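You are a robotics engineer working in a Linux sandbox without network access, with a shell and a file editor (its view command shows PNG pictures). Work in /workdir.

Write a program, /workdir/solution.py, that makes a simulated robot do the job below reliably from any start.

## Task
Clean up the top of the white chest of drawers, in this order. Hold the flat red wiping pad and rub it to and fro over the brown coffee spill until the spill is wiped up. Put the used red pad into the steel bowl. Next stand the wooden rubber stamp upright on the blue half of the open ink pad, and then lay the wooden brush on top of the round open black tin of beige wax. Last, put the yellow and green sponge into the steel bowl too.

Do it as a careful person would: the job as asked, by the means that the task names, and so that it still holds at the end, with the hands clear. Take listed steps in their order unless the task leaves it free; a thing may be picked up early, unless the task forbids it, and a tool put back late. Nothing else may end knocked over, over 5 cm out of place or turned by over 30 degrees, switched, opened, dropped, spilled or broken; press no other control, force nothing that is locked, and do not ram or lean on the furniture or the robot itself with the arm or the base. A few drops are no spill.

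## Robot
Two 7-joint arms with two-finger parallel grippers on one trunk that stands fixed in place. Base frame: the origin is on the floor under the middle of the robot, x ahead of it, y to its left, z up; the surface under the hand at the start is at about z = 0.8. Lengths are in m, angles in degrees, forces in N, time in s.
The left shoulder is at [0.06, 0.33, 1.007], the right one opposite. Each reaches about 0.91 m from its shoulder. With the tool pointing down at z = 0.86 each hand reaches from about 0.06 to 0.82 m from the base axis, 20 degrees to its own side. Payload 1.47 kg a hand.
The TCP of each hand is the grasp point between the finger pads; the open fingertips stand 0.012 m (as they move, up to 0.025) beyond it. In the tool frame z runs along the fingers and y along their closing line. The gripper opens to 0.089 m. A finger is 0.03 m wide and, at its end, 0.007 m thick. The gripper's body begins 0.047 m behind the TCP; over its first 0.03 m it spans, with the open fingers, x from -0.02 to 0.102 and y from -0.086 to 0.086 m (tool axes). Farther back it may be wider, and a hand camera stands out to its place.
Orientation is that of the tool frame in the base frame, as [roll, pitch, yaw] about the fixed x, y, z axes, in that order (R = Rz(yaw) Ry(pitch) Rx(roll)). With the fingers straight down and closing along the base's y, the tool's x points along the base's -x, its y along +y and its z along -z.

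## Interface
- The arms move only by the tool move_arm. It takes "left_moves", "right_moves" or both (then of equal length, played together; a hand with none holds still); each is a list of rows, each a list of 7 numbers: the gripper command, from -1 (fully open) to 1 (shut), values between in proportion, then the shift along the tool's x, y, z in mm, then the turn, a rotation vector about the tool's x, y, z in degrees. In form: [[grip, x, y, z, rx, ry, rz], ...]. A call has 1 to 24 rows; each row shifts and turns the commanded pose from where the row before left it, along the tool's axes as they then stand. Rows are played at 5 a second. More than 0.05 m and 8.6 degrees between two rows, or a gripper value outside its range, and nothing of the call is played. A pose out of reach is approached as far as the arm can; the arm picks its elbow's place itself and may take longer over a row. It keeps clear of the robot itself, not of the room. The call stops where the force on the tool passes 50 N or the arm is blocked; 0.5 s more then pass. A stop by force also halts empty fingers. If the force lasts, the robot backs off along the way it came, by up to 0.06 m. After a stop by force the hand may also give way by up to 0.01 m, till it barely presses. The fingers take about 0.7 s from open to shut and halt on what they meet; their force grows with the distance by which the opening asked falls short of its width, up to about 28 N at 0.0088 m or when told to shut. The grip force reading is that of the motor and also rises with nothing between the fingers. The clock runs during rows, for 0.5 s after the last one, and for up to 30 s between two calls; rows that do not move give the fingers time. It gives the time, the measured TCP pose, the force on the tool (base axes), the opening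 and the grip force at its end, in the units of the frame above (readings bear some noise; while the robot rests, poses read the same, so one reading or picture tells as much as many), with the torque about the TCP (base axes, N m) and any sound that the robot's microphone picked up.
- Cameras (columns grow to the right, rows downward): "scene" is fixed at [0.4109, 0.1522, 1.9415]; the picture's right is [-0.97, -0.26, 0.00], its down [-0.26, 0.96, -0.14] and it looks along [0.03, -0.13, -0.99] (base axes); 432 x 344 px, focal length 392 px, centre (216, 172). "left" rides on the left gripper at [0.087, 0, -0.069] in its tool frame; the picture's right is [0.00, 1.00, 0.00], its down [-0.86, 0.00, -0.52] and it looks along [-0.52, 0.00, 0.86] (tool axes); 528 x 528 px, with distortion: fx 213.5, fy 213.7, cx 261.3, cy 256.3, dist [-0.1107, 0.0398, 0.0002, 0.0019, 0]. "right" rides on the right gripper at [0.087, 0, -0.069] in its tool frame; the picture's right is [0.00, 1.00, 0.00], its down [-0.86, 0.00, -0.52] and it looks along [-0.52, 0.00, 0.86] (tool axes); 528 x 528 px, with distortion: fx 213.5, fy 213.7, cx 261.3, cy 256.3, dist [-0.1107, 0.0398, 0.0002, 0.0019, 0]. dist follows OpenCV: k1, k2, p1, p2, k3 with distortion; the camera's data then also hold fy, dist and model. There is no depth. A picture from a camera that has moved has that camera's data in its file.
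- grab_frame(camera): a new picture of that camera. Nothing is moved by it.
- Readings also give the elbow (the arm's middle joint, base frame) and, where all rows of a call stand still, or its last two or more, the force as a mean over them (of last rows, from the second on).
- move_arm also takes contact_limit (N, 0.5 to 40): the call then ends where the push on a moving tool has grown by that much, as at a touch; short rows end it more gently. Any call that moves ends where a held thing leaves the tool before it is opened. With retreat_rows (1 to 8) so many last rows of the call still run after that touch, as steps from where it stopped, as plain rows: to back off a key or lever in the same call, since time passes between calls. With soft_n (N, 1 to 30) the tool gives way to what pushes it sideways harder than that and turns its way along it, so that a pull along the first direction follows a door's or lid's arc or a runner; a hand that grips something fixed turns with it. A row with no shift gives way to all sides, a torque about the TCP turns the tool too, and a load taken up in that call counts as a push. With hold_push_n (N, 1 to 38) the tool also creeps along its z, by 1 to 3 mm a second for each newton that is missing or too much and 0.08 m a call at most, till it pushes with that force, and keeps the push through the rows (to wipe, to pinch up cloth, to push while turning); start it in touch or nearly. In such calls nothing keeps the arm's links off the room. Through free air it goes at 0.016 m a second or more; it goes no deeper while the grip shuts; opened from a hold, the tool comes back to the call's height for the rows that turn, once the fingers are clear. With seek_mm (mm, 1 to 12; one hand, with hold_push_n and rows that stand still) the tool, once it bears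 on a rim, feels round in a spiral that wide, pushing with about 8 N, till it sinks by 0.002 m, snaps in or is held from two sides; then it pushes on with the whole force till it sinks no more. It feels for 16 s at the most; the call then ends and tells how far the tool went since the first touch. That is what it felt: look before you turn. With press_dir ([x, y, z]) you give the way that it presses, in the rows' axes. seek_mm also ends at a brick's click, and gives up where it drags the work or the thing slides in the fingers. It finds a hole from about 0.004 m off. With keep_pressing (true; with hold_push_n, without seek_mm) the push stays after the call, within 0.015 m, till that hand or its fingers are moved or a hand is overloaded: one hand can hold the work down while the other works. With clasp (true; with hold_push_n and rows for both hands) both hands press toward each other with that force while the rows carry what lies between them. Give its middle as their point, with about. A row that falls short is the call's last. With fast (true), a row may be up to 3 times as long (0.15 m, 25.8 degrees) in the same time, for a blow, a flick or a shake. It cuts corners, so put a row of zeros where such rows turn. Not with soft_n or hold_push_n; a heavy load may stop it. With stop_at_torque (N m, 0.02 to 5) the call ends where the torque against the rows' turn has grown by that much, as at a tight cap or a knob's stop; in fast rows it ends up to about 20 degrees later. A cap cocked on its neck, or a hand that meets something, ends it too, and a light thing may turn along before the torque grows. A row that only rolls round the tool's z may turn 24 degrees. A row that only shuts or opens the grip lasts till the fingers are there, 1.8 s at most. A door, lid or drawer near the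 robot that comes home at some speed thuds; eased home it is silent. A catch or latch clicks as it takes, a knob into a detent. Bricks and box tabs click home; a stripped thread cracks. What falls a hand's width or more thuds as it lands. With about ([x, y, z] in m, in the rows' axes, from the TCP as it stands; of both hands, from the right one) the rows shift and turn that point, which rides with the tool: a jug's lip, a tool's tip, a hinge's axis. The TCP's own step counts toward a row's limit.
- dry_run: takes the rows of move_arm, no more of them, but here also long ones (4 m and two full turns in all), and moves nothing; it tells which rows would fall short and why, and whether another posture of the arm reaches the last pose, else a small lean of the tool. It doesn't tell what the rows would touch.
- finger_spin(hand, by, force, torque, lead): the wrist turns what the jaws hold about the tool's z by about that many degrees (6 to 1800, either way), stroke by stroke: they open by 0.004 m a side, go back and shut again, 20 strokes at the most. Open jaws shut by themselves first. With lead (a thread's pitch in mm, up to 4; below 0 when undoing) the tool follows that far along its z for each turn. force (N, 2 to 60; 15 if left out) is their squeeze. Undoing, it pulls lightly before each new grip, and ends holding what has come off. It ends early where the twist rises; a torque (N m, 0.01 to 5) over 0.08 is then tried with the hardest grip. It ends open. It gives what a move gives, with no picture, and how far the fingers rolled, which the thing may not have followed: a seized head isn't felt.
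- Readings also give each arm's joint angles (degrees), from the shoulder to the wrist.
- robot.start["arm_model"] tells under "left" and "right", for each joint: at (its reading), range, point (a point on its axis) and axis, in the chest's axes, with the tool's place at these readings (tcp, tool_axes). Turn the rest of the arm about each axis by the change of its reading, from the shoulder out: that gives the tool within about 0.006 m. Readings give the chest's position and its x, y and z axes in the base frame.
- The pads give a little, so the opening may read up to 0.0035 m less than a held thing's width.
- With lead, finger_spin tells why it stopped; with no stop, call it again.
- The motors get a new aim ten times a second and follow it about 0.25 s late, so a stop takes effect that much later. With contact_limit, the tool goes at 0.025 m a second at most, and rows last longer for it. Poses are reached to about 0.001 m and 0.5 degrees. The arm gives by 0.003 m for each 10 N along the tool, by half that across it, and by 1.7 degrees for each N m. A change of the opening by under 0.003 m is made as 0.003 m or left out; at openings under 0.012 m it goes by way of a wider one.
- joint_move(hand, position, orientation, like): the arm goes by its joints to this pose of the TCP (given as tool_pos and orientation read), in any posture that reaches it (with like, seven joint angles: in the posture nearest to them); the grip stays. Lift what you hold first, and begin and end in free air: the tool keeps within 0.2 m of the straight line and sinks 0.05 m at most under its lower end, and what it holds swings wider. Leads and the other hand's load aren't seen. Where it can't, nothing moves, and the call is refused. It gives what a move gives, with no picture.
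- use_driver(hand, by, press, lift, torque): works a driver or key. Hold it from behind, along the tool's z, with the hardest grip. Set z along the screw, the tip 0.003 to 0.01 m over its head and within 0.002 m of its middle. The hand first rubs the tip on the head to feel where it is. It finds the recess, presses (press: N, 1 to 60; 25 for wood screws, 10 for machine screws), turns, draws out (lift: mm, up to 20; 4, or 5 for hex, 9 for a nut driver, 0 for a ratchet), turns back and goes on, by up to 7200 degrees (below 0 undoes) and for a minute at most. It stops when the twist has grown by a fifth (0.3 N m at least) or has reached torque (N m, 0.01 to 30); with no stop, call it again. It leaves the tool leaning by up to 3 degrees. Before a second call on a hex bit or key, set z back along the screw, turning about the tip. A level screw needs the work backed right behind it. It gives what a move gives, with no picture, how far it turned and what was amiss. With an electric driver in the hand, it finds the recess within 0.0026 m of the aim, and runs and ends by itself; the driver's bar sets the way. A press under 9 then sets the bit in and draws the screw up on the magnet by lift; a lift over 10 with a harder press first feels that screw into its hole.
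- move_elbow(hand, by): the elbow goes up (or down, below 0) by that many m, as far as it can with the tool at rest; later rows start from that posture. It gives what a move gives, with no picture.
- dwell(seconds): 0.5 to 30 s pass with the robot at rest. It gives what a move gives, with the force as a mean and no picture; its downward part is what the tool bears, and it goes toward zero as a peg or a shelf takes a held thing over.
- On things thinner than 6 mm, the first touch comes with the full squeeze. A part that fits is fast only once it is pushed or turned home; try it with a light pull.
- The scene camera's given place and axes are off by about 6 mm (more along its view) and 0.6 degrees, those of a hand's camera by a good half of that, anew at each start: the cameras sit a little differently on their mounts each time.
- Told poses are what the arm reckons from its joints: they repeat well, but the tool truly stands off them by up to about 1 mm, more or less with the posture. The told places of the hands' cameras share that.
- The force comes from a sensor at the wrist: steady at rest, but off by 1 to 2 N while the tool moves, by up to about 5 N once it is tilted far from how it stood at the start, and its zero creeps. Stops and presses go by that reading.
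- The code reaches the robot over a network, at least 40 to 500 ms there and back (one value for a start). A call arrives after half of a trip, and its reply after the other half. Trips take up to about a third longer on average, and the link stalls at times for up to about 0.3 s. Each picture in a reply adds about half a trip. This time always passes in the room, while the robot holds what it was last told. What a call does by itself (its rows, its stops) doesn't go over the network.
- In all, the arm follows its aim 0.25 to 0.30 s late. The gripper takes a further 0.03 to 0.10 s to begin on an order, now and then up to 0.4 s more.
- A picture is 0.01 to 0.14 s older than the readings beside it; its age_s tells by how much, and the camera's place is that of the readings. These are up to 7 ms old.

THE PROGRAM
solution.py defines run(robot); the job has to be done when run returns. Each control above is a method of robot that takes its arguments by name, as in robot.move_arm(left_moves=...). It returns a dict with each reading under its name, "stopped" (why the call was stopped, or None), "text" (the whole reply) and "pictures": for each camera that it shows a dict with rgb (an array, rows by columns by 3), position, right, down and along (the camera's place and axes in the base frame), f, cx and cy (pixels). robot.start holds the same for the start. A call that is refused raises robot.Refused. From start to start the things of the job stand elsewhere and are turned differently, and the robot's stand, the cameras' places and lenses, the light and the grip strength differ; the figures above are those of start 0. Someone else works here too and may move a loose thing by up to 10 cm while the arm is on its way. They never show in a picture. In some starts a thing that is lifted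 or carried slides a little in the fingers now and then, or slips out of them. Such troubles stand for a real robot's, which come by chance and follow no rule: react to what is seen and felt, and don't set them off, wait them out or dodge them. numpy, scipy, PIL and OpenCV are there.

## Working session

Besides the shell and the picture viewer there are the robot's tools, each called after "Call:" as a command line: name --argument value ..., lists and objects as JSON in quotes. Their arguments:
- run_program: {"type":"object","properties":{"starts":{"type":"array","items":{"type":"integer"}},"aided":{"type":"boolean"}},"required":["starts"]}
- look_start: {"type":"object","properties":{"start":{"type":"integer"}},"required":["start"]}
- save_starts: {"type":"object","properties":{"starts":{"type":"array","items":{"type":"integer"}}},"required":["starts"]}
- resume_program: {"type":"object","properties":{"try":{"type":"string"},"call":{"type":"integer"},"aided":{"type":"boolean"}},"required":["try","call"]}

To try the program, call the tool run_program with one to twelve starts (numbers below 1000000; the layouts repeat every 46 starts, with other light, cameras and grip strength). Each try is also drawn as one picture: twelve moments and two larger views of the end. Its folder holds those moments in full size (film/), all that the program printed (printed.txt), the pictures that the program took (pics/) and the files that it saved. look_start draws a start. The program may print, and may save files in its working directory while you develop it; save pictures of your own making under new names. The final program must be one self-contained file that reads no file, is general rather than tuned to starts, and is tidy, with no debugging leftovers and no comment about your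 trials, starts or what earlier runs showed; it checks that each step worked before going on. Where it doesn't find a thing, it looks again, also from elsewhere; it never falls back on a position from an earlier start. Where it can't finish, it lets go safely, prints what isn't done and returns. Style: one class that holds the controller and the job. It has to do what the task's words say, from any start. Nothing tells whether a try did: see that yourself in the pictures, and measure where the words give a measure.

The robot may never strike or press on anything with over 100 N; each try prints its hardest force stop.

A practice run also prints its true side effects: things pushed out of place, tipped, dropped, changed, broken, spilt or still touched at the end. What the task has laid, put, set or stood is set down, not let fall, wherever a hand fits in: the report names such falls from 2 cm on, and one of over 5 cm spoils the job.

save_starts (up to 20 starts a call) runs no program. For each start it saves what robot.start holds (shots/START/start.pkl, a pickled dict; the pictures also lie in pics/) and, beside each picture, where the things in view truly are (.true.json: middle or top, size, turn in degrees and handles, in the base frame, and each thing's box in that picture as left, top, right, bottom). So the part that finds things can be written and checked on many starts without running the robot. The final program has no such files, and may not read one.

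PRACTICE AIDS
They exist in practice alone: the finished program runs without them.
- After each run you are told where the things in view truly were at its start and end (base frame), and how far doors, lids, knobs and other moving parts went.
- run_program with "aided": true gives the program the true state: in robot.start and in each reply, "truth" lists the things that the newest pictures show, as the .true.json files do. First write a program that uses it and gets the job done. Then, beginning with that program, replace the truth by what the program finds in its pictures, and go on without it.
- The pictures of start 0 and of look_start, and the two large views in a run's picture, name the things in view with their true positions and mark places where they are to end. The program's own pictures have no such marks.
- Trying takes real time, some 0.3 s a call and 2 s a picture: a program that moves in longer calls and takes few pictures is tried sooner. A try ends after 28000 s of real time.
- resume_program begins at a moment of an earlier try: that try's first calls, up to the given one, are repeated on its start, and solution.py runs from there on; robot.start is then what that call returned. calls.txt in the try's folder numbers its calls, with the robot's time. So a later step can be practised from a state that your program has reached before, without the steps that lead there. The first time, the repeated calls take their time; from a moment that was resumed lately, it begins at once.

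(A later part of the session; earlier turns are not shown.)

```bash
cd /workdir && cat src/c_see.py src/d_move.py
```

```text
# ---------------------------------------------------------------- the job

LOOSE = ("bowl", "pad", "stamp", "brush", "sponge", "ink pad", "tin")
OTHERS = ("bottle", "timer", "jug", "card")
TARGETS = {"pad": "bowl", "stamp": "ink pad", "brush": "tin", "sponge": "bowl"}  # in the job's order
PARK = np.array([0.40, 0.33, 1.16, 0, 32, -12])  # of the left hand; its camera overlooks the top
LOOKOUTS = np.array([[0.33, 0.20, 1.14, 0, 25, -5], [0.50, 0.22, 1.08, 0, 35, -5]])
TRIES = 8


class Cleaner:
    """The controller and the job. A step that goes wrong raises RuntimeError and is tried again."""

    def __init__(self, robot):
        self.robot = robot
        self.now = robot.start
        self.arms = {hand: arm_model(robot.start, hand) for hand in SIDES}
        self.grip = {hand: -1.0 for hand in SIDES}
        self.held = {hand: None for hand in SIDES}
        self.things = {}
        self.views, self.shown = [], set()  # the last survey, and the things that showed in it
        self.in_bowl, self.finished = set(), set()
        self.spill = self.dirty = None  # cells that the coffee covered, and that are yet to be wiped
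        self.displaced = np.zeros(3)  # how far the ink pad was moved off the spill
        self.tries = Counter()
        self.top = (np.abs(GRID[..., 0] - 0.55) < 0.2) & (np.abs(GRID[..., 1]) < 0.35)
        self.front = self.right = None

    # ------------------------------------------------------------ readings

    def joints(self, hand):
        return np.radians(self.now[f"{hand}_joint angles"])

    def gap(self, hand):
        return self.now[f"{hand}_finger_gap"]

    def pose(self, hand):
        axes = Rotation.from_euler("xyz", self.now[f"{hand}_orientation"], degrees=True).as_matrix()
        return np.r_[self.now[f"{hand}_tool_pos"], angles_of(axes)]

    def tool_balls(self, hand):
        balls = hand_balls(self.gap(hand))
        return np.r_[balls, self.held[hand].balls] if self.held[hand] else balls

    def holds(self, hand, name):
        low, high = GRIPS[name].held
        return low < self.gap(hand) < high and self.now[f"{hand}_grasp_force"] > 2

    # ------------------------------------------------------------ seeing

    def view_of(self, picture):
        balls = [arm_balls(self.arms[hand], self.joints(hand)[None], self.tool_balls(hand)) for hand in SIDES]
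        return make_view(picture, np.concatenate([centres[0] for centres, _ in balls]),
                         np.concatenate([radii for _, radii in balls]), self.top)

    def look(self, *cameras):
        return [self.view_of(self.robot.grab_frame(camera=camera)["pictures"][camera]) for camera in cameras]

    def inset(self, points):
        """How far points lie inside the edges of the top."""
        x, y = points[..., 0] - self.front, points[..., 1] - self.right
        return np.minimum(np.minimum(x, DEPTH - x), np.minimum(y, WIDTH - y))

    def covered(self, view, names):
        """The cells that these things hide in a view."""
        return outline(view, [part for name in names if name in self.things for part in placed(self.things[name])]) > 0

    def floor_under(self, name, spot):
        """The height of what a thing at this spot rests on."""
        floor = 0.0
        if name in ("stamp", "brush", "sponge"):
            for support in {"ink pad", "tin"} & self.things.keys():
                box = prism(placed(self.things[support])[0])
                if beside(box, spot) < 0:
                    floor = box.top - TOP
        return floor

    def matches(self, name, rest, views):
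        """The poses in which a thing that rests this way fits the views."""
        zone = self.inset(GRID) > (0.01 if name == "jug" else -0.15)
        height = (np.concatenate(rest.parts) @ rest.tip.T)[:, 2].mean() + rest.lift
        evidence, middles = [], []
        for view in views:
            telling = zone & view.seen & ~grown(self.covered(view, ["bowl"]), 0.006)
            if name in LOOSE:
                telling &= ~grown(self.covered(view, LOOK_ALIKES.get(rest.colour, [])), 0.012)
            hidden = self.covered(view, {"stamp", "brush", "sponge", "bottle", "timer", "jug"} - {name})
            mask = coloured(view, rest.colour) & telling
            evidence.append(mask.astype(np.int8) - (telling & ~mask & ~hidden))
            for blob in blobs(grown(grown(grown(mask, 0.002), -0.006), 0.004), 0.0004)[:4]:
                middle = GRID[blob].mean(0)
                middle += (view.eye[:2] - middle) * height / (view.eye[2] - TOP)
                if self.inset(middle) > -0.01 and all(norm(middle - other) > 0.02 for other in middles):
                    middles.append(middle)
        fits = [fit(name, rest, views, evidence, middle, self.floor_under(name, middle)) for middle in middles]
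        return [thing for thing in fits if thing.shown > 0.3 and thing.quality + rest.doubt > 0.5]

    def find(self, name, views):
        """The best match for a thing in these views, or None."""
        if name == "bowl":
            middle, quality = find_rim(views, self.inset(GRID) > 0.04)
            bowl = posed(name, resting(None, SHAPES[name]), *middle, 0.0, 0.0)
            bowl.quality, bowl.shown = quality, 1.0
            return bowl if quality > 0.25 else None
        old, found = self.things.get(name), []
        for rest in RESTS[name]:
            if all(thing.quality < 0.85 - rest.doubt for thing in found):
                found += self.matches(name, rest, views)
        thing = max(found, key=lambda new: new.quality - (norm(new.at - old.at) if old else 0), default=None)
        if thing and name == "ink pad":
            sides = [posed(name, thing.rest, *thing.at[:2], thing.yaw + turn, 0.0) for turn in (0, 180)]
            best = min(sides, key=lambda side: lid_brightness(side, views))
            thing.yaw, thing.axes = best.yaw, best.axes
        return thing

    def update(self, views, wanted=(), names=LOOSE):
        """Take over the places of those things that the views show, and return their names.

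        A glimpse of part of a thing is taken only if that thing is wanted or has clearly moved.
        """
        shown = set()
        for name in names:
            if name in self.in_bowl or any(load and load.name == name for load in self.held.values()):
                continue
            old, new = self.things.get(name), self.find(name, views)
            if new and (name in wanted or not old or in_view(old, views) > 0.85
                        or new.shown > 0.6 and norm(new.at - old.at) > 0.04):
                self.things[name] = new
                shown.add(name)
        return shown

    def shows_in_bowl(self, name, view):
        """Whether the colour of the pad or the sponge fills a good part of the bowl's mouth."""
        mouth = outline(view, [lathe((0.095, RIM_HEIGHT)) + self.things["bowl"].at]) > 0
        inside = coloured(view, f"{name} in bowl") & mouth & ~grown(self.covered(view, ["bottle"]), 0.012)
        return inside.sum() > 0.05 * mouth.sum()

    def stain(self, views, colour):
        """The cells that have a colour in most views that see them, and those that any view sees."""
        wet, known = np.zeros((2,) + GRID.shape[:2], np.int8)
        for view in views:
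            bare = view.seen & self.top & ~grown(self.covered(view, self.things), 0.004)
            wet += bare & coloured(view, colour)
            known += bare
        return 2 * wet > known, known > 0

    def account(self, views, wanted=()):
        """Update what is known from these views, and note which things they account for."""
        self.shown |= self.update(views, wanted)
        for name in {"pad", "sponge"} - self.things.keys():
            if "bowl" in self.shown and any(self.shows_in_bowl(name, view) for view in views):
                self.in_bowl.add(name)
        self.shown |= self.in_bowl
        if "brush" in self.shown and "tin" in self.things:
            if norm((self.things["brush"].at - self.things["tin"].at)[:2]) < 0.06:
                self.shown.add("tin")

    def survey(self):
        """Look over the top with both hands parked."""
        for hand in SIDES:
            self.park(hand)
        self.views, self.shown = self.look(*SIDES), set()
        self.account(self.views)

    def seek(self, *names):
        """Look from elsewhere until these things have shown."""
        for lookout, hand in itertools.product(LOOKOUTS, SIDES):
            if set(names) - self.shown and self.take_route(hand, mirrored(lookout, hand)):
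                self.views += self.look(hand)
                self.park(hand)
                self.account(self.views, names)
        if set(names) - self.shown:
            self.account(self.look("scene"), names)
        if set(names) - self.shown:
            raise RuntimeError("can't find the " + " or the ".join(sorted(set(names) - self.shown)))

    # ------------------------------------------------------------ room to move

    def room(self, centres, radii, steep=1.0, skip=None):
        """The least distance of balls from the furniture and the things.

        Heights are known far better than places, so they may count steep times over.
        """
        x, y, z = np.moveaxis(centres, -1, 0)
        wall = self.front + DEPTH + WALL_GAP
        shelf = np.maximum(wall - SHELF_DEPTH - x, SHELF_HEIGHT - z)
        cabinet = np.maximum(self.right + WIDTH + 0.02 - y, self.front - 0.12 - x)
        room = np.minimum(wall - x, np.minimum(shelf, cabinet)) - radii
        room = np.minimum(room, steep * (z - radii - TOP))
        extent = np.array([[x.min(), y.min()], [x.max(), y.max()]])
        for name, thing in self.things.items():
            if name == skip or norm(thing.at[:2] - thing.at[:2].clip(*extent)) > 0.22:
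                continue
            for box in map(prism, placed(thing)):
                aside = beside(box, centres)
                if name == "bowl":
                    aside = 0.9 * np.abs(aside + 0.006 + 0.45 * (box.top - z).clip(0)) - 0.006
                apart = np.maximum(np.maximum(aside, box.bottom - z) - radii, steep * (z - radii - box.top))
                room = np.minimum(room, apart)
        return room.min(-1)

    def arm_room(self, hand, postures, balls, steep=1.0, skip=None):
        """The room of the whole arm in these postures, also from the other arm."""
        centres, radii = arm_balls(self.arms[hand], postures.reshape(-1, 7), balls)
        centres = centres.astype(np.float32)
        other = "left" if hand == "right" else "right"
        theirs, sizes = arm_balls(self.arms[other], self.joints(other)[None], HAND_BULK)
        squares = (centres ** 2).sum(-1)[..., None] + (theirs[0] ** 2).sum(-1) - 2 * centres @ theirs[0].T
        apart = ((np.sqrt(squares.clip(0)) - sizes).min(-1) - radii).min(-1)
        return np.minimum(apart, self.room(centres, radii, steep, skip)).reshape(postures.shape[:-1])

    def crowding(self, poses, balls, rises=(0, 0.025, 0.06, 0.1), skip=None):
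        """A cost for the lack of room round a tool that comes down to these poses."""
        cost = np.zeros(len(poses))
        for rise in rises:
            clear = cost < np.inf
            if clear.any():
                centres = carried(lifted(poses[clear], rise), balls[:, :3]).astype(np.float32)
                cost[clear] = np.maximum(cost[clear], crowded(self.room(centres, balls[:, 3], 6, skip)))
        return cost

    def strain(self, hand, poses):
        """A cost for poses at the end of the arm's reach or of its wrist's turn."""
        arm = self.arms[hand]
        reach = stretch(arm, poses)
        twist = np.abs(wrap(poses[..., 3] - bearing(poses[..., :3] - arm.shoulder)))
        cost = 12 * (reach - 0.59).clip(0) + 0.4 * (twist / 180) ** 2
        return np.where((reach > 0.638) | (twist > 160), np.inf, cost)

    def route(self, hand, joints, start, goal, balls, loaded):
        """The corners and the last posture of a clear way between two poses, or None."""
        routes = (self.bowed_route(hand, joints, start, goal, balls, loaded, bow) for bow in (0, 0.1, -0.1, 0.2, -0.2))
        return next(filter(None, routes), None)

    def bowed_route(self, hand, joints, start, goal, balls, loaded, bow):
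        """The best of a sheaf of ways up, across and down that bend out sideways by the bow."""
        arm = self.arms[hand]
        turn = wrap(goal[3] - start[3])
        turns = [turn, turn - math.copysign(360, turn)] if abs(turn) > 45 else [turn]
        low, high = sorted([start[2], goal[2]])
        levels = np.r_[np.arange(low, high - 0.02, 0.06), high + np.array([0, 0.025, 0.05, 0.08, 0.12, 0.17, 0.24])]
        level, pull, turn = combinations(levels, [0, 0.08, 0.2], turns)
        first, last = np.tile(start, (len(level), 1)), np.tile(goal, (len(level), 1))
        last[:, 3] = start[3] + turn
        corners = []
        for end in (first, last):
            corner = lifted(end, (level - end[:, 2]).clip(0))
            inward = (arm.shoulder - corner[:, :3]) * [1, 1, 0]
            corners.append(shifted(corner, inward * (pull * (1 - 0.4 / norm(inward)).clip(0) / 0.3)[:, None]))
        up, over = corners
        middle = shifted((up + over) / 2, bow * heading(bearing(over - up) + 90))
        ways = np.concatenate([first[:, None], between(first, up, 5), between(up, middle, 13),
                               between(middle, over, 13), between(over, last, 5)], 1)
        postures, sound = follow(arm, joints, ways)
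        room = np.zeros(ways.shape[:2])
        if sound.any():
            room[sound] = self.arm_room(hand, postures[sound], balls)
        least = np.minimum(room[:, [0, -1]].min(1) - 0.002, 0.012)
        tight = (1 - room / (0.028 if loaded else 0.05)).clip(0) ** 2
        cost = (norm(np.diff(ways[..., :3], axis=1)).sum(1) + 0.001 * np.abs(turn) + 3 * loaded * (level - high).clip(0)
                + 2 * tight.max(1) + 4 * tight.mean(1) + 0.5 * np.abs(postures[:, -1] - easy_posture(arm, goal)).max(1))
        cost[~sound | (room.min(1) < least)] = np.inf
        best = np.argmin(cost)
        if np.isinf(cost[best]):
            return None
        return Record(corners=[up[best], middle[best], over[best], last[best]], joints=postures[best, -1])

    def glide(self, hand, joints, way, balls, skip=None):
        """The last posture along a short way close to things, or None if the arm can't go it."""
        poses = np.concatenate([between(a, b, 5) for a, b in zip(way, way[1:])])
        postures, sound = follow(self.arms[hand], joints, poses[None])
        if sound[0] and self.arm_room(hand, postures, balls, 6, skip).min() > 0.003:
            return postures[0, -1]
        return None

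    # ------------------------------------------------------------ moving

    def play(self, hand, rows, **options):
        """Play rows of (shift, turn) with the hand's grip; return why they stopped, or None."""
        stopped = None
        for first in range(0, len(rows), 24):
            moves = [[self.grip[hand], *map(float, row)] for row in rows[first:first + 24]]
            self.now = self.robot.move_arm(**{f"{hand}_moves": moves}, **options)
            stopped = self.now["stopped"]
            load = self.held[hand]
            if load and not self.holds(hand, load.name):
                self.held[hand] = None
                raise RuntimeError(f"the {load.name} slipped out of the fingers")
            if stopped:
                break
        return stopped

    def rows(self, hand, way, step):
        """Rows that lead through these poses, with a pause where the way bends."""
        rows, here, course = [], self.pose(hand), np.zeros(3)
        for goal in way:
            goal = np.r_[goal[:3], here[3] + wrap(goal[3] - here[3]), goal[4:]]
            shift, turn = goal[:3] - here[:3], np.abs(goal[3:] - here[3:]).sum()
            if rows and norm(shift) < 0.001 and turn < 0.5:
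                continue
            if norm(course) > 0.005 and shift @ course < 0.9 * norm(shift) * norm(course):
                rows.append(np.zeros(6))
            poses = np.r_[[here], between(here, goal, math.ceil(max(norm(shift) / step, turn / 8, 1)))]
            axes = frames(poses[:, 3:])
            shifts = (np.diff(poses[:, :3], axis=0)[:, None] @ axes[:-1])[:, 0]
            turns = Rotation.from_matrix(axes[:-1].transpose(0, 2, 1) @ axes[1:]).as_rotvec(degrees=True)
            rows += list(np.c_[1000 * shifts, turns])
            here, course = goal, shift
        return rows

    def move(self, hand, *way, step=0.03):
        """Go through free air, and make sure that the hand gets there."""
        for poses, slack in ((way, 1), (way[-1:], 2)):
            if self.play(hand, self.rows(hand, poses, step)):
                raise RuntimeError(f"the {hand} hand was stopped: {self.now['stopped']}")
            error = self.pose(hand) - way[-1]
            if norm(error[:3]) < 0.004 * slack and np.abs(wrap(error[3:])).max() < 2.5 * slack:
                return
        raise RuntimeError(f"the {hand} hand fell short")

    def feel(self, hand, goal, force=2.5, near=0.01):
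        """Creep toward a pose, and tell whether something was in the way.

        A touch that isn't near the goal may be the sensor's noise, and is felt for again.
        """
        for _ in range(4):
            before = self.pose(hand)
            if not self.play(hand, self.rows(hand, [goal], 0.005), contact_limit=force):
                return False
            if norm((self.pose(hand) - goal)[:3]) < near or norm((self.pose(hand) - before)[:3]) < 0.003:
                break
        return True

    def set_gap(self, hand, gap):
        self.grip[hand] = 1 - 2 * gap / OPEN
        self.play(hand, [np.zeros(6)])

    def swing(self, hand, pose):
        """Go to a pose by the joints, into the arm's easiest posture."""
        orientation = Rotation.from_matrix(frames(pose[3:])).as_euler("xyz", degrees=True)
        self.now = self.robot.joint_move(hand=hand, position=pose[:3].tolist(), orientation=orientation.tolist(),
                                         like=np.degrees(easy_posture(self.arms[hand], pose)).tolist())

    def untwist(self, hand):
        """Bring the arm into its easiest posture where the hand is, if there is room for that."""
        joints, pose = self.joints(hand), self.pose(hand)
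        easy = easy_posture(self.arms[hand], pose)
        if np.abs(easy - joints).max() > 0.3:
            if self.arm_room(hand, between(joints, easy, 12), self.tool_balls(hand)).min() > 0.04:
                self.swing(hand, pose)

    def take_route(self, hand, goal):
        """Go to a pose if there is a clear way, and tell whether there was."""
        loaded = self.held[hand] is not None
        route = self.route(hand, self.joints(hand), self.pose(hand), goal, self.tool_balls(hand), loaded)
        if route:
            self.move(hand, *route.corners, step=0.028 if loaded else 0.045)
        return route is not None

    def travel(self, hand, goal):
        """Go to a pose, by way of a roomier one if need be."""
        if self.take_route(hand, goal):
            return
        pose, middle = self.pose(hand), [self.front + 0.17, 0.05 * SIDES[hand], TOP + 0.2]
        for hub in (self.stage(hand, pose), np.r_[middle, pose[3:]], np.r_[middle, 0, 20, 0]):
            if self.take_route(hand, hub):
                self.untwist(hand)
                if self.take_route(hand, goal):
                    return
        raise RuntimeError(f"no clear way for the {hand} hand")

    def stage(self, hand, pose):
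        """A pose well over this one and within easy reach."""
        pose = lifted(pose, max(TOP + 0.2 - pose[2], 0))
        inward = (self.arms[hand].shoulder - pose[:3]) * [1, 1, 0]
        return shifted(pose, inward * max(1 - 0.58 / norm(inward), 0) / 2)

    def approach(self, hand, hover, gap):
        """Bring the empty hand to a pose, in an easy posture and with the fingers set."""
        self.grip[hand] = 1 - 2 * gap / OPEN
        route = self.route(hand, self.joints(hand), self.pose(hand), hover, self.tool_balls(hand), False)
        if not route or np.abs(route.joints - easy_posture(self.arms[hand], hover)).max() > 0.5:
            if self.take_route(hand, self.stage(hand, hover)):
                self.untwist(hand)
        self.travel(hand, hover)

    def park(self, hand):
        park = mirrored(PARK, hand)
        if norm(self.pose(hand)[:3] - park[:3]) > 0.01:
            self.travel(hand, park)
            self.untwist(hand)

    def sight(self, hand, near, name):
        """Look at a thing past what the hand holds, from the best pose round a given one."""
        side, rise = combinations([-90, 90, 180, -135, 135], [0.03, 0.07])
        poses = shifted(lifted(np.tile(near, (len(side), 1)), rise), 0.07 * heading(near[3] + side))
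        balls, thing = self.tool_balls(hand), self.things[name]
        marks = lathe((RIM_RADIUS, RIM_HEIGHT)) if name == "bowl" else packed(thing.rest.parts[0], 0.005)[:, :3]
        marks = marks @ thing.axes.T + thing.at
        centres, eyes = carried(poses, balls[:, :3]), carried(poses, CAMERA[None])[:, 0]
        shown = [unhidden(eye, marks, near_eye, balls[:, 3] + 0.003).mean() for eye, near_eye in zip(eyes, centres)]
        cost = (self.strain(hand, poses) + 2 * rise - 3 * np.array(shown) + 2 * norm(poses[:, :3] - self.pose(hand)[:3])
                + np.where(self.room(centres, balls[:, 3]) < 0.022, np.inf, 0))
        for i in np.argsort(cost)[:min(3, np.isfinite(cost).sum())]:
            route = self.route(hand, self.joints(hand), self.pose(hand), poses[i], balls, True)
            if route and self.route(hand, route.joints, poses[i], near, balls, True):
                self.move(hand, *route.corners, step=0.028)
                break
        if not any(name in self.update(self.look(*cameras), [name]) for cameras in (SIDES, [hand], ["scene"])):
            raise RuntimeError(f"can't see the {name}")
```

```bash
cd /workdir && cat src/e_plan.py
```

```text
    # ------------------------------------------------------------ choosing grasps and releases

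    def grasps(self, thing):
        """Poses to grip a thing in, and a cost for each."""
        if thing.name == "pad":
            return self.pinches(thing)
        centre = thing.at + thing.axes @ UP * (KNOB - 0.003 if thing.name == "stamp" else 0.016)
        if thing.name == "stamp" and thing.rest is RESTS["stamp"][0]:
            yaw, tilt = combinations(np.arange(0, 360, 15), [0, 15, 30, 42])
            along = np.zeros(len(yaw))
        elif thing.name == "stamp":
            yaw = bearing(thing.axes @ UP) + np.array([180, 180, 180, 180, 0, 0])
            tilt, along = np.array([45, 55, 62, 30, -25, -15]), np.zeros(6)
        else:
            ends = 0.03 if thing.name == "brush" else 0.016
            turn, tilt, along = combinations([0, 180], [0, 15, 28, 40, 50], np.linspace(-ends, ends, 5))
            yaw, centre = thing.yaw + turn, np.concatenate(placed(thing)).mean(0)
        points = centre + heading(yaw) * along[:, None]
        lean = np.radians(np.abs(tilt))
        points[:, 2] = np.maximum(points[:, 2], TOP + thing.floor + 0.004 + 0.0243 * np.cos(lean) + 0.015 * np.sin(lean))
        return np.c_[points, yaw, tilt, 0 * yaw], 0.5 * lean ** 2 + 700 * along ** 2

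    def pinches(self, pad):
        """Poses with one fingertip on the top beyond an end of the pad and the other on the pad."""
        end, side, across = combinations([0, 180], [-1, 1], [0, -0.012, 0.012, -0.024, 0.024])
        out, sideways = heading(pad.yaw + end), heading(pad.yaw + end + 90)
        points = pad.at + 0.0355 * out + across[:, None] * sideways + 0.021 * UP
        poses = np.c_[points, pad.yaw + end + 90 * side, 0 * side, 3 * side]
        backed = np.minimum(self.inset(points + 0.05 * out), self.inset(points - 0.05 * out))
        return poses, np.where(backed < 0.004, np.inf, 60 * np.abs(across) + 30 * (0.02 - backed).clip(0))

    def loads(self, thing, grasps):
        """Where a thing is in the tool frame after these grasps.

        The pad's origin is then in its fold, level with the TCP, and its x points to the flap.
        """
        at, axes = np.tile(thing.at, (len(grasps), 1)), np.tile(thing.axes, (len(grasps), 1, 1))
        if thing.name == "pad":
            flap = grasps[:, 3] + 90 * np.sign(grasps[:, 5])
            axes, grasps = attitudes(flap), grasps * [1, 1, 1, 1, 1, 0]
            at = grasps[:, :3] + axes[..., 1] * ((at - grasps[:, :3]) * axes[..., 1]).sum(1, keepdims=True)
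        back = frames(grasps[:, 3:]).transpose(0, 2, 1)
        return (back @ (at - grasps[:, :3])[..., None])[..., 0], back @ axes

    def load(self, thing, grasp):
        """A thing as it is held after one grasp."""
        (at,), (axes,) = self.loads(thing, grasp[None])
        parts = [HANGING_PAD] if thing.name == "pad" else SHAPES[thing.name]
        balls = np.concatenate([packed(part, 0.008) for part in parts])
        balls[:, :3] = balls[:, :3] @ axes.T + at
        return Record(name=thing.name, at=at, axes=axes, balls=balls)

    def goal(self, name):
        """The poses that a thing may end its step in, and a cost for each."""
        target = self.things[TARGETS[name]]
        if name == "stamp":
            turn, slide = combinations(np.arange(0, 360, 15), [0, -0.012, 0.012])
            at, axes = target.at + 0.014 * UP + slide[:, None] * target.axes[:, 0], attitudes(target.yaw + turn)
            cost = 1.2 * np.abs(heading(turn)[:, 1]) + 30 * np.abs(slide)
        elif name == "brush":
            yaw, roll, nearer = combinations(np.arange(0, 360, 10), [0, -11, 11, -22, 22], [0, 0.007, 0.014])
            at = target.at + np.c_[-nearer, 0 * yaw, 0.018 + 0.018 * np.abs(heading(roll)[:, 1])]
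            axes, cost = attitudes(yaw, 0, roll), (roll / 16) ** 2 + 50 * nearer
            corners = SHAPES[name][0] @ axes.transpose(0, 2, 1) + at[:, None]
            cost += crowded(self.room(corners, 0.0, 6, target.name))
        elif name == "sponge":
            yaw, pitch, nearer = combinations(np.arange(0, 360, 15), [0, -15, 15, -30, 30], [0, 0.012, 0.024])
            at = target.at + np.c_[-nearer, 0 * yaw, 0.022 + 0.03 * np.abs(heading(pitch)[:, 1])]
            axes, cost = attitudes(yaw, pitch), 0.4 * (pitch / 30) ** 2 + 30 * nearer
        else:
            yaw, roll = combinations(np.arange(0, 360, 15), [0, -12, 12, -24, 24])
            axes, cost = attitudes(yaw, 0, roll), 0.4 * (roll / 30) ** 2
            at = target.at + 0.098 * UP - axes @ [0.01, 0, 0.04]
        return Record(at=at, axes=axes, cost=cost, target=target.name)

    def free_spots(self, name, near):
        """Poses on the bare top to put a thing down in for a while, and a cost for each."""
        spots = on_top(GRID[::12, ::12][self.inset(GRID[::12, ::12]) > 0.08])
        apart = [beside(prism(part), spots) for other in self.things.values() if other.name != name
                 for part in placed(other)]
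        if self.spill is not None and self.spill.any():
            apart.append(beside(prism(on_top(GRID[self.spill])), spots) - 0.03)
        spare = np.min(apart, 0) - norm(np.concatenate(SHAPES[name])[:, :2]).max()
        cost = 4 * norm(spots[:, :2] - near) + 40 * (0.05 - spare).clip(0) + np.where(spare < 0.012, np.inf, 0)
        spot, yaw = combinations(np.argsort(cost)[:12], np.arange(0, 360, 30))
        at = spots[spot] + (WIPE_HEIGHT * UP - 0.025 * heading(yaw)) * (name == "pad")
        return Record(at=at, axes=attitudes(yaw), cost=cost[spot], target=None)

    def releases(self, hand, name, at, axes, goal, costs):
        """Pairs of a load's index and a pose that brings that load to the goal, the best first."""
        tools = goal.axes @ axes[:, None].transpose(0, 1, 3, 2)
        poses = np.concatenate([goal.at - (tools @ at[:, None, :, None])[..., 0], angles_of(tools)], -1).reshape(-1, 6)
        costs = (costs[:, None] + goal.cost).ravel() + self.strain(hand, poses)
        costs[(np.abs(poses[:, 4]) > 70) | (np.abs(poses[:, 5]) > 35)] = np.inf
        balls = hand_balls(GRIPS[name].release)
        for cost, i in cheapest(costs, lambda some: self.crowding(poses[some], balls, skip=name)):
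            yield cost, hand, i // len(goal.cost), poses[i]

    def hover(self, pose, name=None):
        """Where the hand waits over a pose, empty or with this thing."""
        clear = {None: TOP + 0.125, "pad": TOP + RIM_HEIGHT + PAD_HANG + 0.015, "sponge": TOP + RIM_HEIGHT + 0.06}
        if name and beside(prism(placed(self.things["bowl"])[0]), pose[:3]) > 0:
            clear = {"pad": TOP + PAD_HANG + 0.02}
        return lifted(pose, max(clear.get(name, 0) - pose[2], 0.035))

    def deliverable(self, hand, joints, start, release, load):
        """Whether the arm can bring a load from a pose to its release."""
        hover, balls = self.hover(release, load.name), hand_balls(GRIPS[load.name].release)
        route = self.route(hand, joints, start, hover, np.r_[balls, load.balls], True)
        return route is not None and self.glide(hand, route.joints, [hover, release], balls) is not None

    def plan(self, name, goal, hands, near=None):
        """The hand and grasp that best bring a thing to a goal, or None; near favours a pose."""
        thing = self.things[name]
        grasps, costs = self.grasps(thing)
        balls = hand_balls(GRIPS[name].open)
        costs = costs + self.crowding(grasps, balls, skip=name)
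        if near is not None:
            costs += 1.5 * (np.abs(wrap(grasps[:, 3:] - near[3:])).sum(1) / 40).clip(0, 1)
        at, axes = self.loads(thing, grasps)
        options = [self.releases(hand, name, at, axes, goal, costs + self.strain(hand, grasps)) for hand in hands]
        tried, lifts = Counter(), {}
        with self.without(name):
            for _, hand, i, release in heapq.merge(*options, key=lambda option: option[0]):
                hover, lift = self.hover(grasps[i]), self.hover(grasps[i], name)
                if (hand, i) not in lifts:
                    joints = easy_posture(self.arms[hand], hover)
                    lifts[hand, i] = self.glide(hand, joints, [hover, grasps[i], lift], balls)
                if lifts[hand, i] is not None and tried[hand, i] < 2:
                    if self.deliverable(hand, lifts[hand, i], lift, release, self.load(thing, grasps[i])):
                        return Record(hand=hand, grasp=grasps[i], release=release)
                    tried[hand, i] += 1
                    if sum(tried.values()) > 30:
                        break
        return None

    @contextmanager
    def without(self, name):
        """Leave a thing out of the room for a while."""
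        thing = self.things.pop(name)
        try:
            yield
        finally:
            self.things[name] = thing

    def release_pose(self, hand, goal, near=None):
        """The best pose to let go of the hand's load in; near favours a pose."""
        load, pose = self.held[hand], self.pose(hand)
        tools = angles_of(goal.axes @ load.axes.T)
        turn = np.abs(wrap(tools - (pose if near is None else near)[3:])).sum(1)
        goal = Record(at=goal.at, axes=goal.axes, cost=goal.cost + (turn / 600 if near is None else (turn / 30).clip(0, 1)))
        options = self.releases(hand, load.name, load.at[None], load.axes[None], goal, np.zeros(1))
        for *_, release in itertools.islice(options, 0, 60, 2):
            if self.deliverable(hand, self.joints(hand), pose, release, load):
                return release
        raise RuntimeError(f"no way to set the {load.name} down")

    def stroke(self, hand, dirty):
        """The two ends of the stroke that best wipes these cells, and the cells that it covers."""
        load, cells = self.held[hand], GRID[dirty]
        taken = np.zeros(GRID.shape[:2], bool)
        for thing in self.things.values():
            for part in placed(thing):
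                taken |= beside(prism(part), GRID) < 0
        spare = cv2.distanceTransform((~taken).astype(np.uint8), cv2.DIST_L2, 5) * CELL
        footprint = np.stack(combinations(np.linspace(*PAD_SPAN, 12), np.linspace(-PAD_HALF, PAD_HALF, 11), [0]), -1)
        balls, options = hand_balls(self.gap(hand)), []
        for yaw in range(0, 360, 15):
            axes = spin(yaw)
            along, across = (cells @ axes[:2, :2]).T
            stops = np.arange(along.min() - WIPE_SPAN[1] + 0.02, along.max() - WIPE_SPAN[0] - 0.01, 0.005)
            lanes = (across.min() + across.max()) / 2 + np.arange(-0.048, 0.049, 0.008)
            points = on_top(np.stack(np.meshgrid(stops, lanes), -1), WIPE_HEIGHT) @ axes.T
            tool = axes @ load.axes.T
            poses = np.concatenate([points - tool @ load.at, np.broadcast_to(angles_of(tool), points.shape)], -1)
            under = (((points[..., None, :] + footprint @ axes.T)[..., :2] - ORIGIN) / CELL).round().astype(int)
            room = spare[under[..., 0].clip(0, spare.shape[0] - 1), under[..., 1].clip(0, spare.shape[1] - 1)].min(-1)
            cost = np.where((room > 0.004) & (self.inset(points) > 0.03), self.strain(hand, poses), np.inf)
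            cost += 0.6 * (1 - room / 0.015).clip(0)
            clear = np.isfinite(cost)
            if clear.any():
                cost[clear] += self.crowding(poses[clear], balls, (0, 0.04)) / 3
            for lane, row, costs in zip(lanes, poses, cost):
                free = max(np.split(np.arange(len(stops)), np.flatnonzero(np.isinf(costs))), key=len)
                free = free[np.isfinite(costs[free])]
                if len(free) > 6:
                    rub = np.minimum(stops[free[-1]], along - WIPE_SPAN[0]) - np.maximum(stops[free[0]], along - WIPE_SPAN[1])
                    worth = (rub / 0.02).clip(0, 1) * ((WIPE_HALF + 0.004 - np.abs(across - lane)) / 0.012).clip(0, 1)
                    if worth.mean() > 0.05:
                        options.append((costs[free].max() - 8 * worth.mean(), row[free[0]], row[free[-1]], worth > 0.3))
        for _, near, far, covers in sorted(options, key=lambda option: option[0])[:40:2]:
            hover = self.over_stroke(near, far)
            route = self.route(hand, self.joints(hand), self.pose(hand), hover, self.tool_balls(hand), True)
            if route and self.glide(hand, route.joints, [hover, near, far], balls) is not None:
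                covered = dirty.copy()
                covered[dirty] = covers
                return near, far, covered
        raise RuntimeError("the pad can't get at the spill")

    def over_stroke(self, near, far):
        """Where the pad hangs before it is laid down at the near end of a stroke."""
        return shifted(near, 0.06 * heading(bearing(far - near)) + (PAD_HANG + 0.02 - WIPE_HEIGHT) * UP)
```

```bash
cd /workdir && cat src/f_job.py
```

```text
    # ------------------------------------------------------------ handling things

    def free_hands(self):
        return [hand for hand in SIDES if not self.held[hand]]

    def pick(self, name, goal, plan):
        """Take a thing as planned, following it if it has moved; return the hand that holds it."""
        hand = plan.hand
        for _ in range(4):
            aimed = plan.grasp
            self.approach(hand, self.hover(aimed), GRIPS[name].open)
            if name not in self.update(self.look(*SIDES), [name]):
                raise RuntimeError(f"the {name} isn't where it was")
            plan = self.plan(name, goal(), [hand], near=aimed)
            if not plan:
                raise RuntimeError(f"the {name} is no longer to be had with the {hand} hand")
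            if alike(plan.grasp, aimed):
                break
        thing, grasp = self.things[name], plan.grasp
        self.move(hand, self.hover(grasp), lifted(grasp, 0.045))
        if name == "pad":
            self.pinch(hand, grasp)
        elif self.feel(hand, grasp) and self.pose(hand)[2] > grasp[2] + 0.005:
            raise RuntimeError(f"a finger met something beside the {name}")
        else:
            self.set_gap(hand, GRIPS[name].shut)
        if not self.holds(hand, name):
            raise RuntimeError(f"the grip missed the {name}")
        self.held[hand] = self.load(self.things.pop(name), grasp)
        self.move(hand, self.hover(grasp, thing.name), step=0.015)
        return hand

    def pinch(self, hand, grasp):
        """Gather an end of the pad into a fold between the fingers, pressing on the top."""
        if not self.feel(hand, lifted(grasp, -0.016), 3, 0.014) or self.pose(hand)[2] > grasp[2] + 0.01:
            raise RuntimeError("the fingers didn't come down on the pad")
        self.play(hand, np.zeros((2, 6)), hold_push_n=4)
        self.grip[hand] = 1.0
        self.play(hand, np.zeros((3, 6)), hold_push_n=4)

    def put(self, hand, goal):
        """Set the hand's load down at a goal, following its target if that has moved."""
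        name, target = self.held[hand].name, goal().target
        release = self.release_pose(hand, goal())
        for _ in range(TRIES):
            aimed = release
            self.travel(hand, self.hover(aimed, name))
            if target not in self.update(self.look(*SIDES)) | {None}:
                self.sight(hand, self.hover(aimed, name), target)
            release = self.release_pose(hand, goal(), near=aimed)
            if alike(release, aimed):
                if not alike(self.pose(hand), self.hover(release, name)):
                    self.travel(hand, self.hover(release, name))
                if self.lower(hand, release, target == "bowl"):
                    return self.let_go(hand)
                self.move(hand, self.hover(release, name), step=0.015)
        raise RuntimeError(f"nothing bears the {name} where it should go")

    def lower(self, hand, release, into_bowl):
        """Bring the load down, and tell whether it has come to rest."""
        load = self.held[hand]
        if load.name == "pad":
            flap = frames(release[3:]) @ load.axes[:, 0]
            self.move(hand, shifted(release, 0.04 * flap + 0.055 * UP), step=0.015)
            self.feel(hand, release, 4)
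            return True
        self.move(hand, lifted(release, 0.035), step=0.015)
        if into_bowl:
            self.feel(hand, lifted(release, -0.016), near=0.02)
            return True
        return self.feel(hand, lifted(release, -0.007))

    def let_go(self, hand):
        """Open the fingers and take them away from the load."""
        load, pose = self.held[hand], self.pose(hand)
        self.held[hand] = None
        self.set_gap(hand, GRIPS[load.name].release)
        spot = carried(pose, load.at[None])[0, :2]
        if load.name == "pad":
            self.shed(hand, pose)
        elif norm(spot - self.things["bowl"].at[:2]) > RIM_RADIUS:
            yaw = bearing(frames(pose[3:]) @ load.axes[:, 0])
            self.things[load.name] = posed(load.name, RESTS[load.name][0], *spot, yaw, self.floor_under(load.name, spot))
        self.move(hand, lifted(pose, 0.03), self.hover(lifted(pose, 0.03)), step=0.015)

    def shed(self, hand, pose):
        """Make sure that the fold of the pad doesn't stay wedged between the open fingers."""
        marks = np.stack(combinations([-0.04, -0.03, -0.02, -0.01], [-0.015, 0, 0.015], [0.0]), -1)
        for _ in range(4):
            self.move(hand, lifted(pose, 0.06), step=0.015)
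            picture = self.robot.grab_frame(camera=hand)["pictures"][hand]
            u, v = pixels(picture, carried(self.pose(hand), marks))
            red, green, _ = picture["rgb"][v.astype(int), u.astype(int)].astype(float).T
            if (red > 1.35 * green).mean() < 0.6:
                return
            self.feel(hand, pose, 4)
            self.play(hand, np.outer([1, -1, -1, 1] * 2, [0, 0, 0, 0, 0, 8]))

    def bring(self, name):
        """Take a thing to its target, or to where that is easier, by way of the bare top."""
        goals = (lambda: self.goal(name), lambda: self.free_spots(name, np.array([self.front + 0.17, 0.0])))
        for goal in goals:
            plan = self.plan(name, goal(), self.free_hands())
            if plan:
                return self.put(self.pick(name, goal, plan), goal)
        self.shove(name, [heading(180.0 + turn) * 0.07 for turn in (0, -25, 25, -50, 50)])

    def shove(self, name, shifts):
        """Slide a thing by the first of these shifts that has room, with shut fingers on it."""
        hand = None
        for _ in range(4):
            before = self.things[name].at
            hand, start, shift = self.plan_shove(name, shifts, [hand] if hand else self.free_hands())
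            self.approach(hand, self.hover(start), 0.0)
            if name not in self.update(self.look(*SIDES), [name]):
                raise RuntimeError(f"the {name} isn't where it was")
            if norm(self.things[name].at - before) < 0.015:
                break
        start = shifted(start, self.things[name].at - before)
        self.move(hand, lifted(start, 0.015))
        if not self.feel(hand, lifted(start, -0.012)):
            raise RuntimeError(f"the fingers missed the {name}")
        down = (frames(start[3:]).T @ -UP).tolist()
        self.play(hand, np.zeros((2, 6)), hold_push_n=6, press_dir=down)
        self.play(hand, self.rows(hand, [shifted(self.pose(hand), shift)], 0.005), hold_push_n=6, press_dir=down)
        self.things[name].at = self.things[name].at + shift
        self.move(hand, self.hover(self.pose(hand)), step=0.015)
        return shift

    def plan_shove(self, name, shifts, hands):
        """The hand, the pose to press on a thing in, and the shift to slide it by."""
        thing, balls = self.things[name], hand_balls(0.0)
        corners = placed(thing)[-1]
        point = np.r_[corners.mean(0)[:2], corners[:, 2].max()]
        body = np.concatenate([packed(part, 0.004) for part in SHAPES[name]])[:, :3] @ thing.axes.T + thing.at
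        body[:, 2] = body[:, 2].clip(TOP + 0.004)
        yaw, tilt = combinations(np.arange(0, 360, 15), [0, 15, 30, 45])
        angles = np.c_[yaw, tilt, 0 * yaw]
        tips = frames(angles) @ [0, 0, finger_reach(0.0)]
        poses = np.c_[point - tips + UP * 0.015 * heading(tilt)[:, 1:2], angles]
        with self.without(name):
            least = min(self.room(body, 0.004, 1e6), 0.008) - 0.002
            for shift in shifts:
                if self.room(body + shift, 0.004, 1e6) < least or self.inset(point + shift) < 0.04:
                    continue
                ends = shifted(poses, np.tile(shift, (len(poses), 1)))
                cost = 2 * np.radians(tilt) ** 2 + self.crowding(poses, balls) + self.crowding(ends, balls)
                options = [(c, hand, i) for hand in hands for i, c in enumerate(cost + self.strain(hand, poses))]
                for c, hand, i in sorted(options)[:8]:
                    way = [self.hover(poses[i]), poses[i], ends[i], self.hover(ends[i])]
                    if c < np.inf and self.glide(hand, easy_posture(self.arms[hand], way[0]), way, balls) is not None:
                        return hand, poses[i], shift
        raise RuntimeError(f"no way to get at the {name}")

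    def recover(self):
        """After a mishap, set down what the hands hold and take them clear."""
        for hand in SIDES:
            pose, load = self.pose(hand), self.held[hand]
            if load:
                try:
                    self.put(hand, lambda: self.free_spots(load.name, pose[:2]))
                except (RuntimeError, self.robot.Refused):
                    if self.held[hand]:
                        self.feel(hand, np.r_[self.pose(hand)[:2], TOP + 0.015, self.pose(hand)[3:]])
                        self.let_go(hand)
            elif pose[2] < TOP + 0.12:
                if self.gap(hand) > 0.002:
                    self.set_gap(hand, min(max(self.gap(hand) + 0.015, OPEN * (1 - self.grip[hand]) / 2), OPEN))
                self.play(hand, self.rows(hand, [self.hover(pose)], 0.015))

    # ------------------------------------------------------------ the steps

    def note_spill(self, views):
        """Add the coffee that these views show to what has to be wiped."""
        wet, _ = self.stain(views, "brown")
        patches = blobs(grown(grown(wet, -0.004), 0.004), 0.0003)
        if self.spill is None and patches:
            self.spill = self.dirty = patches[0]
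        elif self.spill is not None:
            fresh = wet & grown(self.spill, 0.05) & ~grown(self.spill, 0.004)
            fresh = grown(grown(fresh, -0.002), 0.002)
            self.spill, self.dirty = self.spill | fresh, self.dirty | fresh

    def clear_spill(self):
        """Move one thing that would be in the pad's way off the spill; tell if there was one."""
        cells = on_top(GRID[self.dirty])
        for name in ("stamp", "brush", "sponge", "ink pad"):
            boxes = [prism(part) for part in placed(self.things[name])] if name in self.things else []
            apart = min((beside(box, cells).min() for box in boxes), default=1)
            if apart < 0.014 and self.tries["clear", name] < 3:
                self.tries["clear", name] += 1
                if name == "ink pad":
                    shifts = heading(np.arange(0, 360, 15.0)) * 0.024
                    gains = [min(beside(box, cells - shift).min() for box in boxes) for shift in shifts]
                    self.displaced += self.shove(name, shifts[np.argsort(gains)[:-9:-1]])
                    return True
                goal = functools.partial(self.free_spots, name, self.things[name].at[:2])
                plan = self.plan(name, goal(), self.free_hands())
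                if plan:
                    self.put(self.pick(name, goal, plan), goal)
                    return True
        return False

    def wipe(self, hand):
        """Rub the pad to and fro until all of the spill has been covered and none of it shows."""
        for _ in range(TRIES):
            near, far, covered = self.stroke(hand, self.dirty)
            hover = self.over_stroke(near, far)
            self.travel(hand, hover)
            self.move(hand, shifted(hover, -0.035 * UP), shifted(near, 0.01 * UP), step=0.01)
            self.play(hand, np.zeros((2, 6)), hold_push_n=6)
            for _ in range(3):
                near[2] = far[2] = self.pose(hand)[2]
                if self.play(hand, self.rows(hand, [far, near], 0.02), hold_push_n=6):
                    raise RuntimeError("the pad ran into something")
            self.move(hand, np.r_[near[:2], hover[2:]], step=0.015)
            wet, known = self.residue(hand)
            self.dirty = wet | self.dirty & ~covered & ~known
            if self.dirty.sum() * CELL ** 2 < SPECK:
                self.dirty = None
                return
        raise RuntimeError("some of the spill is left")

    def residue(self, hand):
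        """The coffee that still shows where the spill was, and the cells that were seen."""
        views = self.look(*SIDES)
        self.update(views)
        wet, known = self.stain(views, "stained")
        for side in (SIDES[hand], -SIDES[hand]):
            aside = np.r_[GRID[self.spill].mean(0) + [-0.03, 0.1 * side], self.pose(hand)[2:]]
            if known[self.spill].mean() < 0.95 and self.take_route(hand, aside):
                views += self.look(*SIDES)
                wet, known = self.stain(views, "stained")
        return wet & grown(self.spill, 0.02), known

    def use_pad(self):
        """Wipe up what is left of the spill and put the pad into the bowl."""
        wiping = not self.wiped() and self.tries["wipe"] < 4
        if wiping:
            self.note_spill(self.views)
            if self.spill is None:
                self.note_spill(self.look("scene"))
            if self.spill is None:
                raise RuntimeError("can't find the spill")
            if self.clear_spill():
                return
        goal = functools.partial(self.goal, "pad")
        plan = self.plan("pad", goal(), self.free_hands())
        if not plan:
            self.shove("pad", [heading(turn) * 0.04 for turn in (45.0, 0, 90, -45, 135, -90, 180)])
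            return
        hand = self.pick("pad", goal, plan)
        if wiping:
            self.tries["wipe"] += 1
            self.wipe(hand)
        self.put(hand, goal)

    def wiped(self):
        return self.spill is not None and self.dirty is None

    def done(self, name):
        """Whether the last survey showed a thing where its step wants it."""
        if TARGETS[name] == "bowl":
            return name in self.in_bowl
        if not {name, TARGETS[name]} <= self.shown:
            return False
        thing, target = self.things[name], self.things[TARGETS[name]]
        if name == "stamp":
            return thing.rest is RESTS[name][0] and beside(prism(placed(target, [FELT])[0]), thing.at) < -0.014
        return norm((thing.at - target.at)[:2]) < 0.026

    def advance(self):
        """Look, and work on the first step that isn't done; tell whether there was one."""
        self.survey()
        for name, target in TARGETS.items():
            if not self.done(name) and self.tries[name] < TRIES:
                self.tries[name] += 1
                if name in self.finished:  # a second look, before a thing is taken up again
                    self.shown -= {name, target}
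                self.seek(name, target)
                if not self.done(name):
                    self.finished.discard(name)
                    if name == "pad":
                        self.use_pad()
                    elif norm(self.displaced) > 0.03 and name == "stamp":
                        self.displaced += self.shove("ink pad", [-self.displaced])
                    else:
                        self.bring(name)
                    return True
            if self.done(name):
                self.finished.add(name)
        return False

    def begin(self):
        """Find the top of the chest and all that is on it, from the start and from the side."""
        views = [self.view_of(self.now["pictures"][hand]) for hand in SIDES]
        for hand in SIDES:
            self.swing(hand, mirrored(PARK, hand))
        views += self.look(*SIDES)
        self.front, self.right = find_top(views)
        self.top = self.inset(GRID) > 0
        self.update(views, names=LOOSE[:1] + OTHERS + LOOSE[1:])
        self.note_spill(views)

    def work(self):
        self.begin()
        for _ in range(TRIES * len(TARGETS) + 1):
            try:
                if not self.advance():
                    break
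            except (RuntimeError, self.robot.Refused) as trouble:
                print(f"Trouble: {trouble}")
                with suppress(RuntimeError, self.robot.Refused):
                    self.recover()
        undone = [f"the {name} isn't at the {target}" for name, target in TARGETS.items() if not self.done(name)]
        if not self.wiped():
            undone.insert(0, "the spill isn't wiped up")
        print("Not done: " + "; ".join(undone) if undone else "All done.")


def run(robot):
    Cleaner(robot).work()
```

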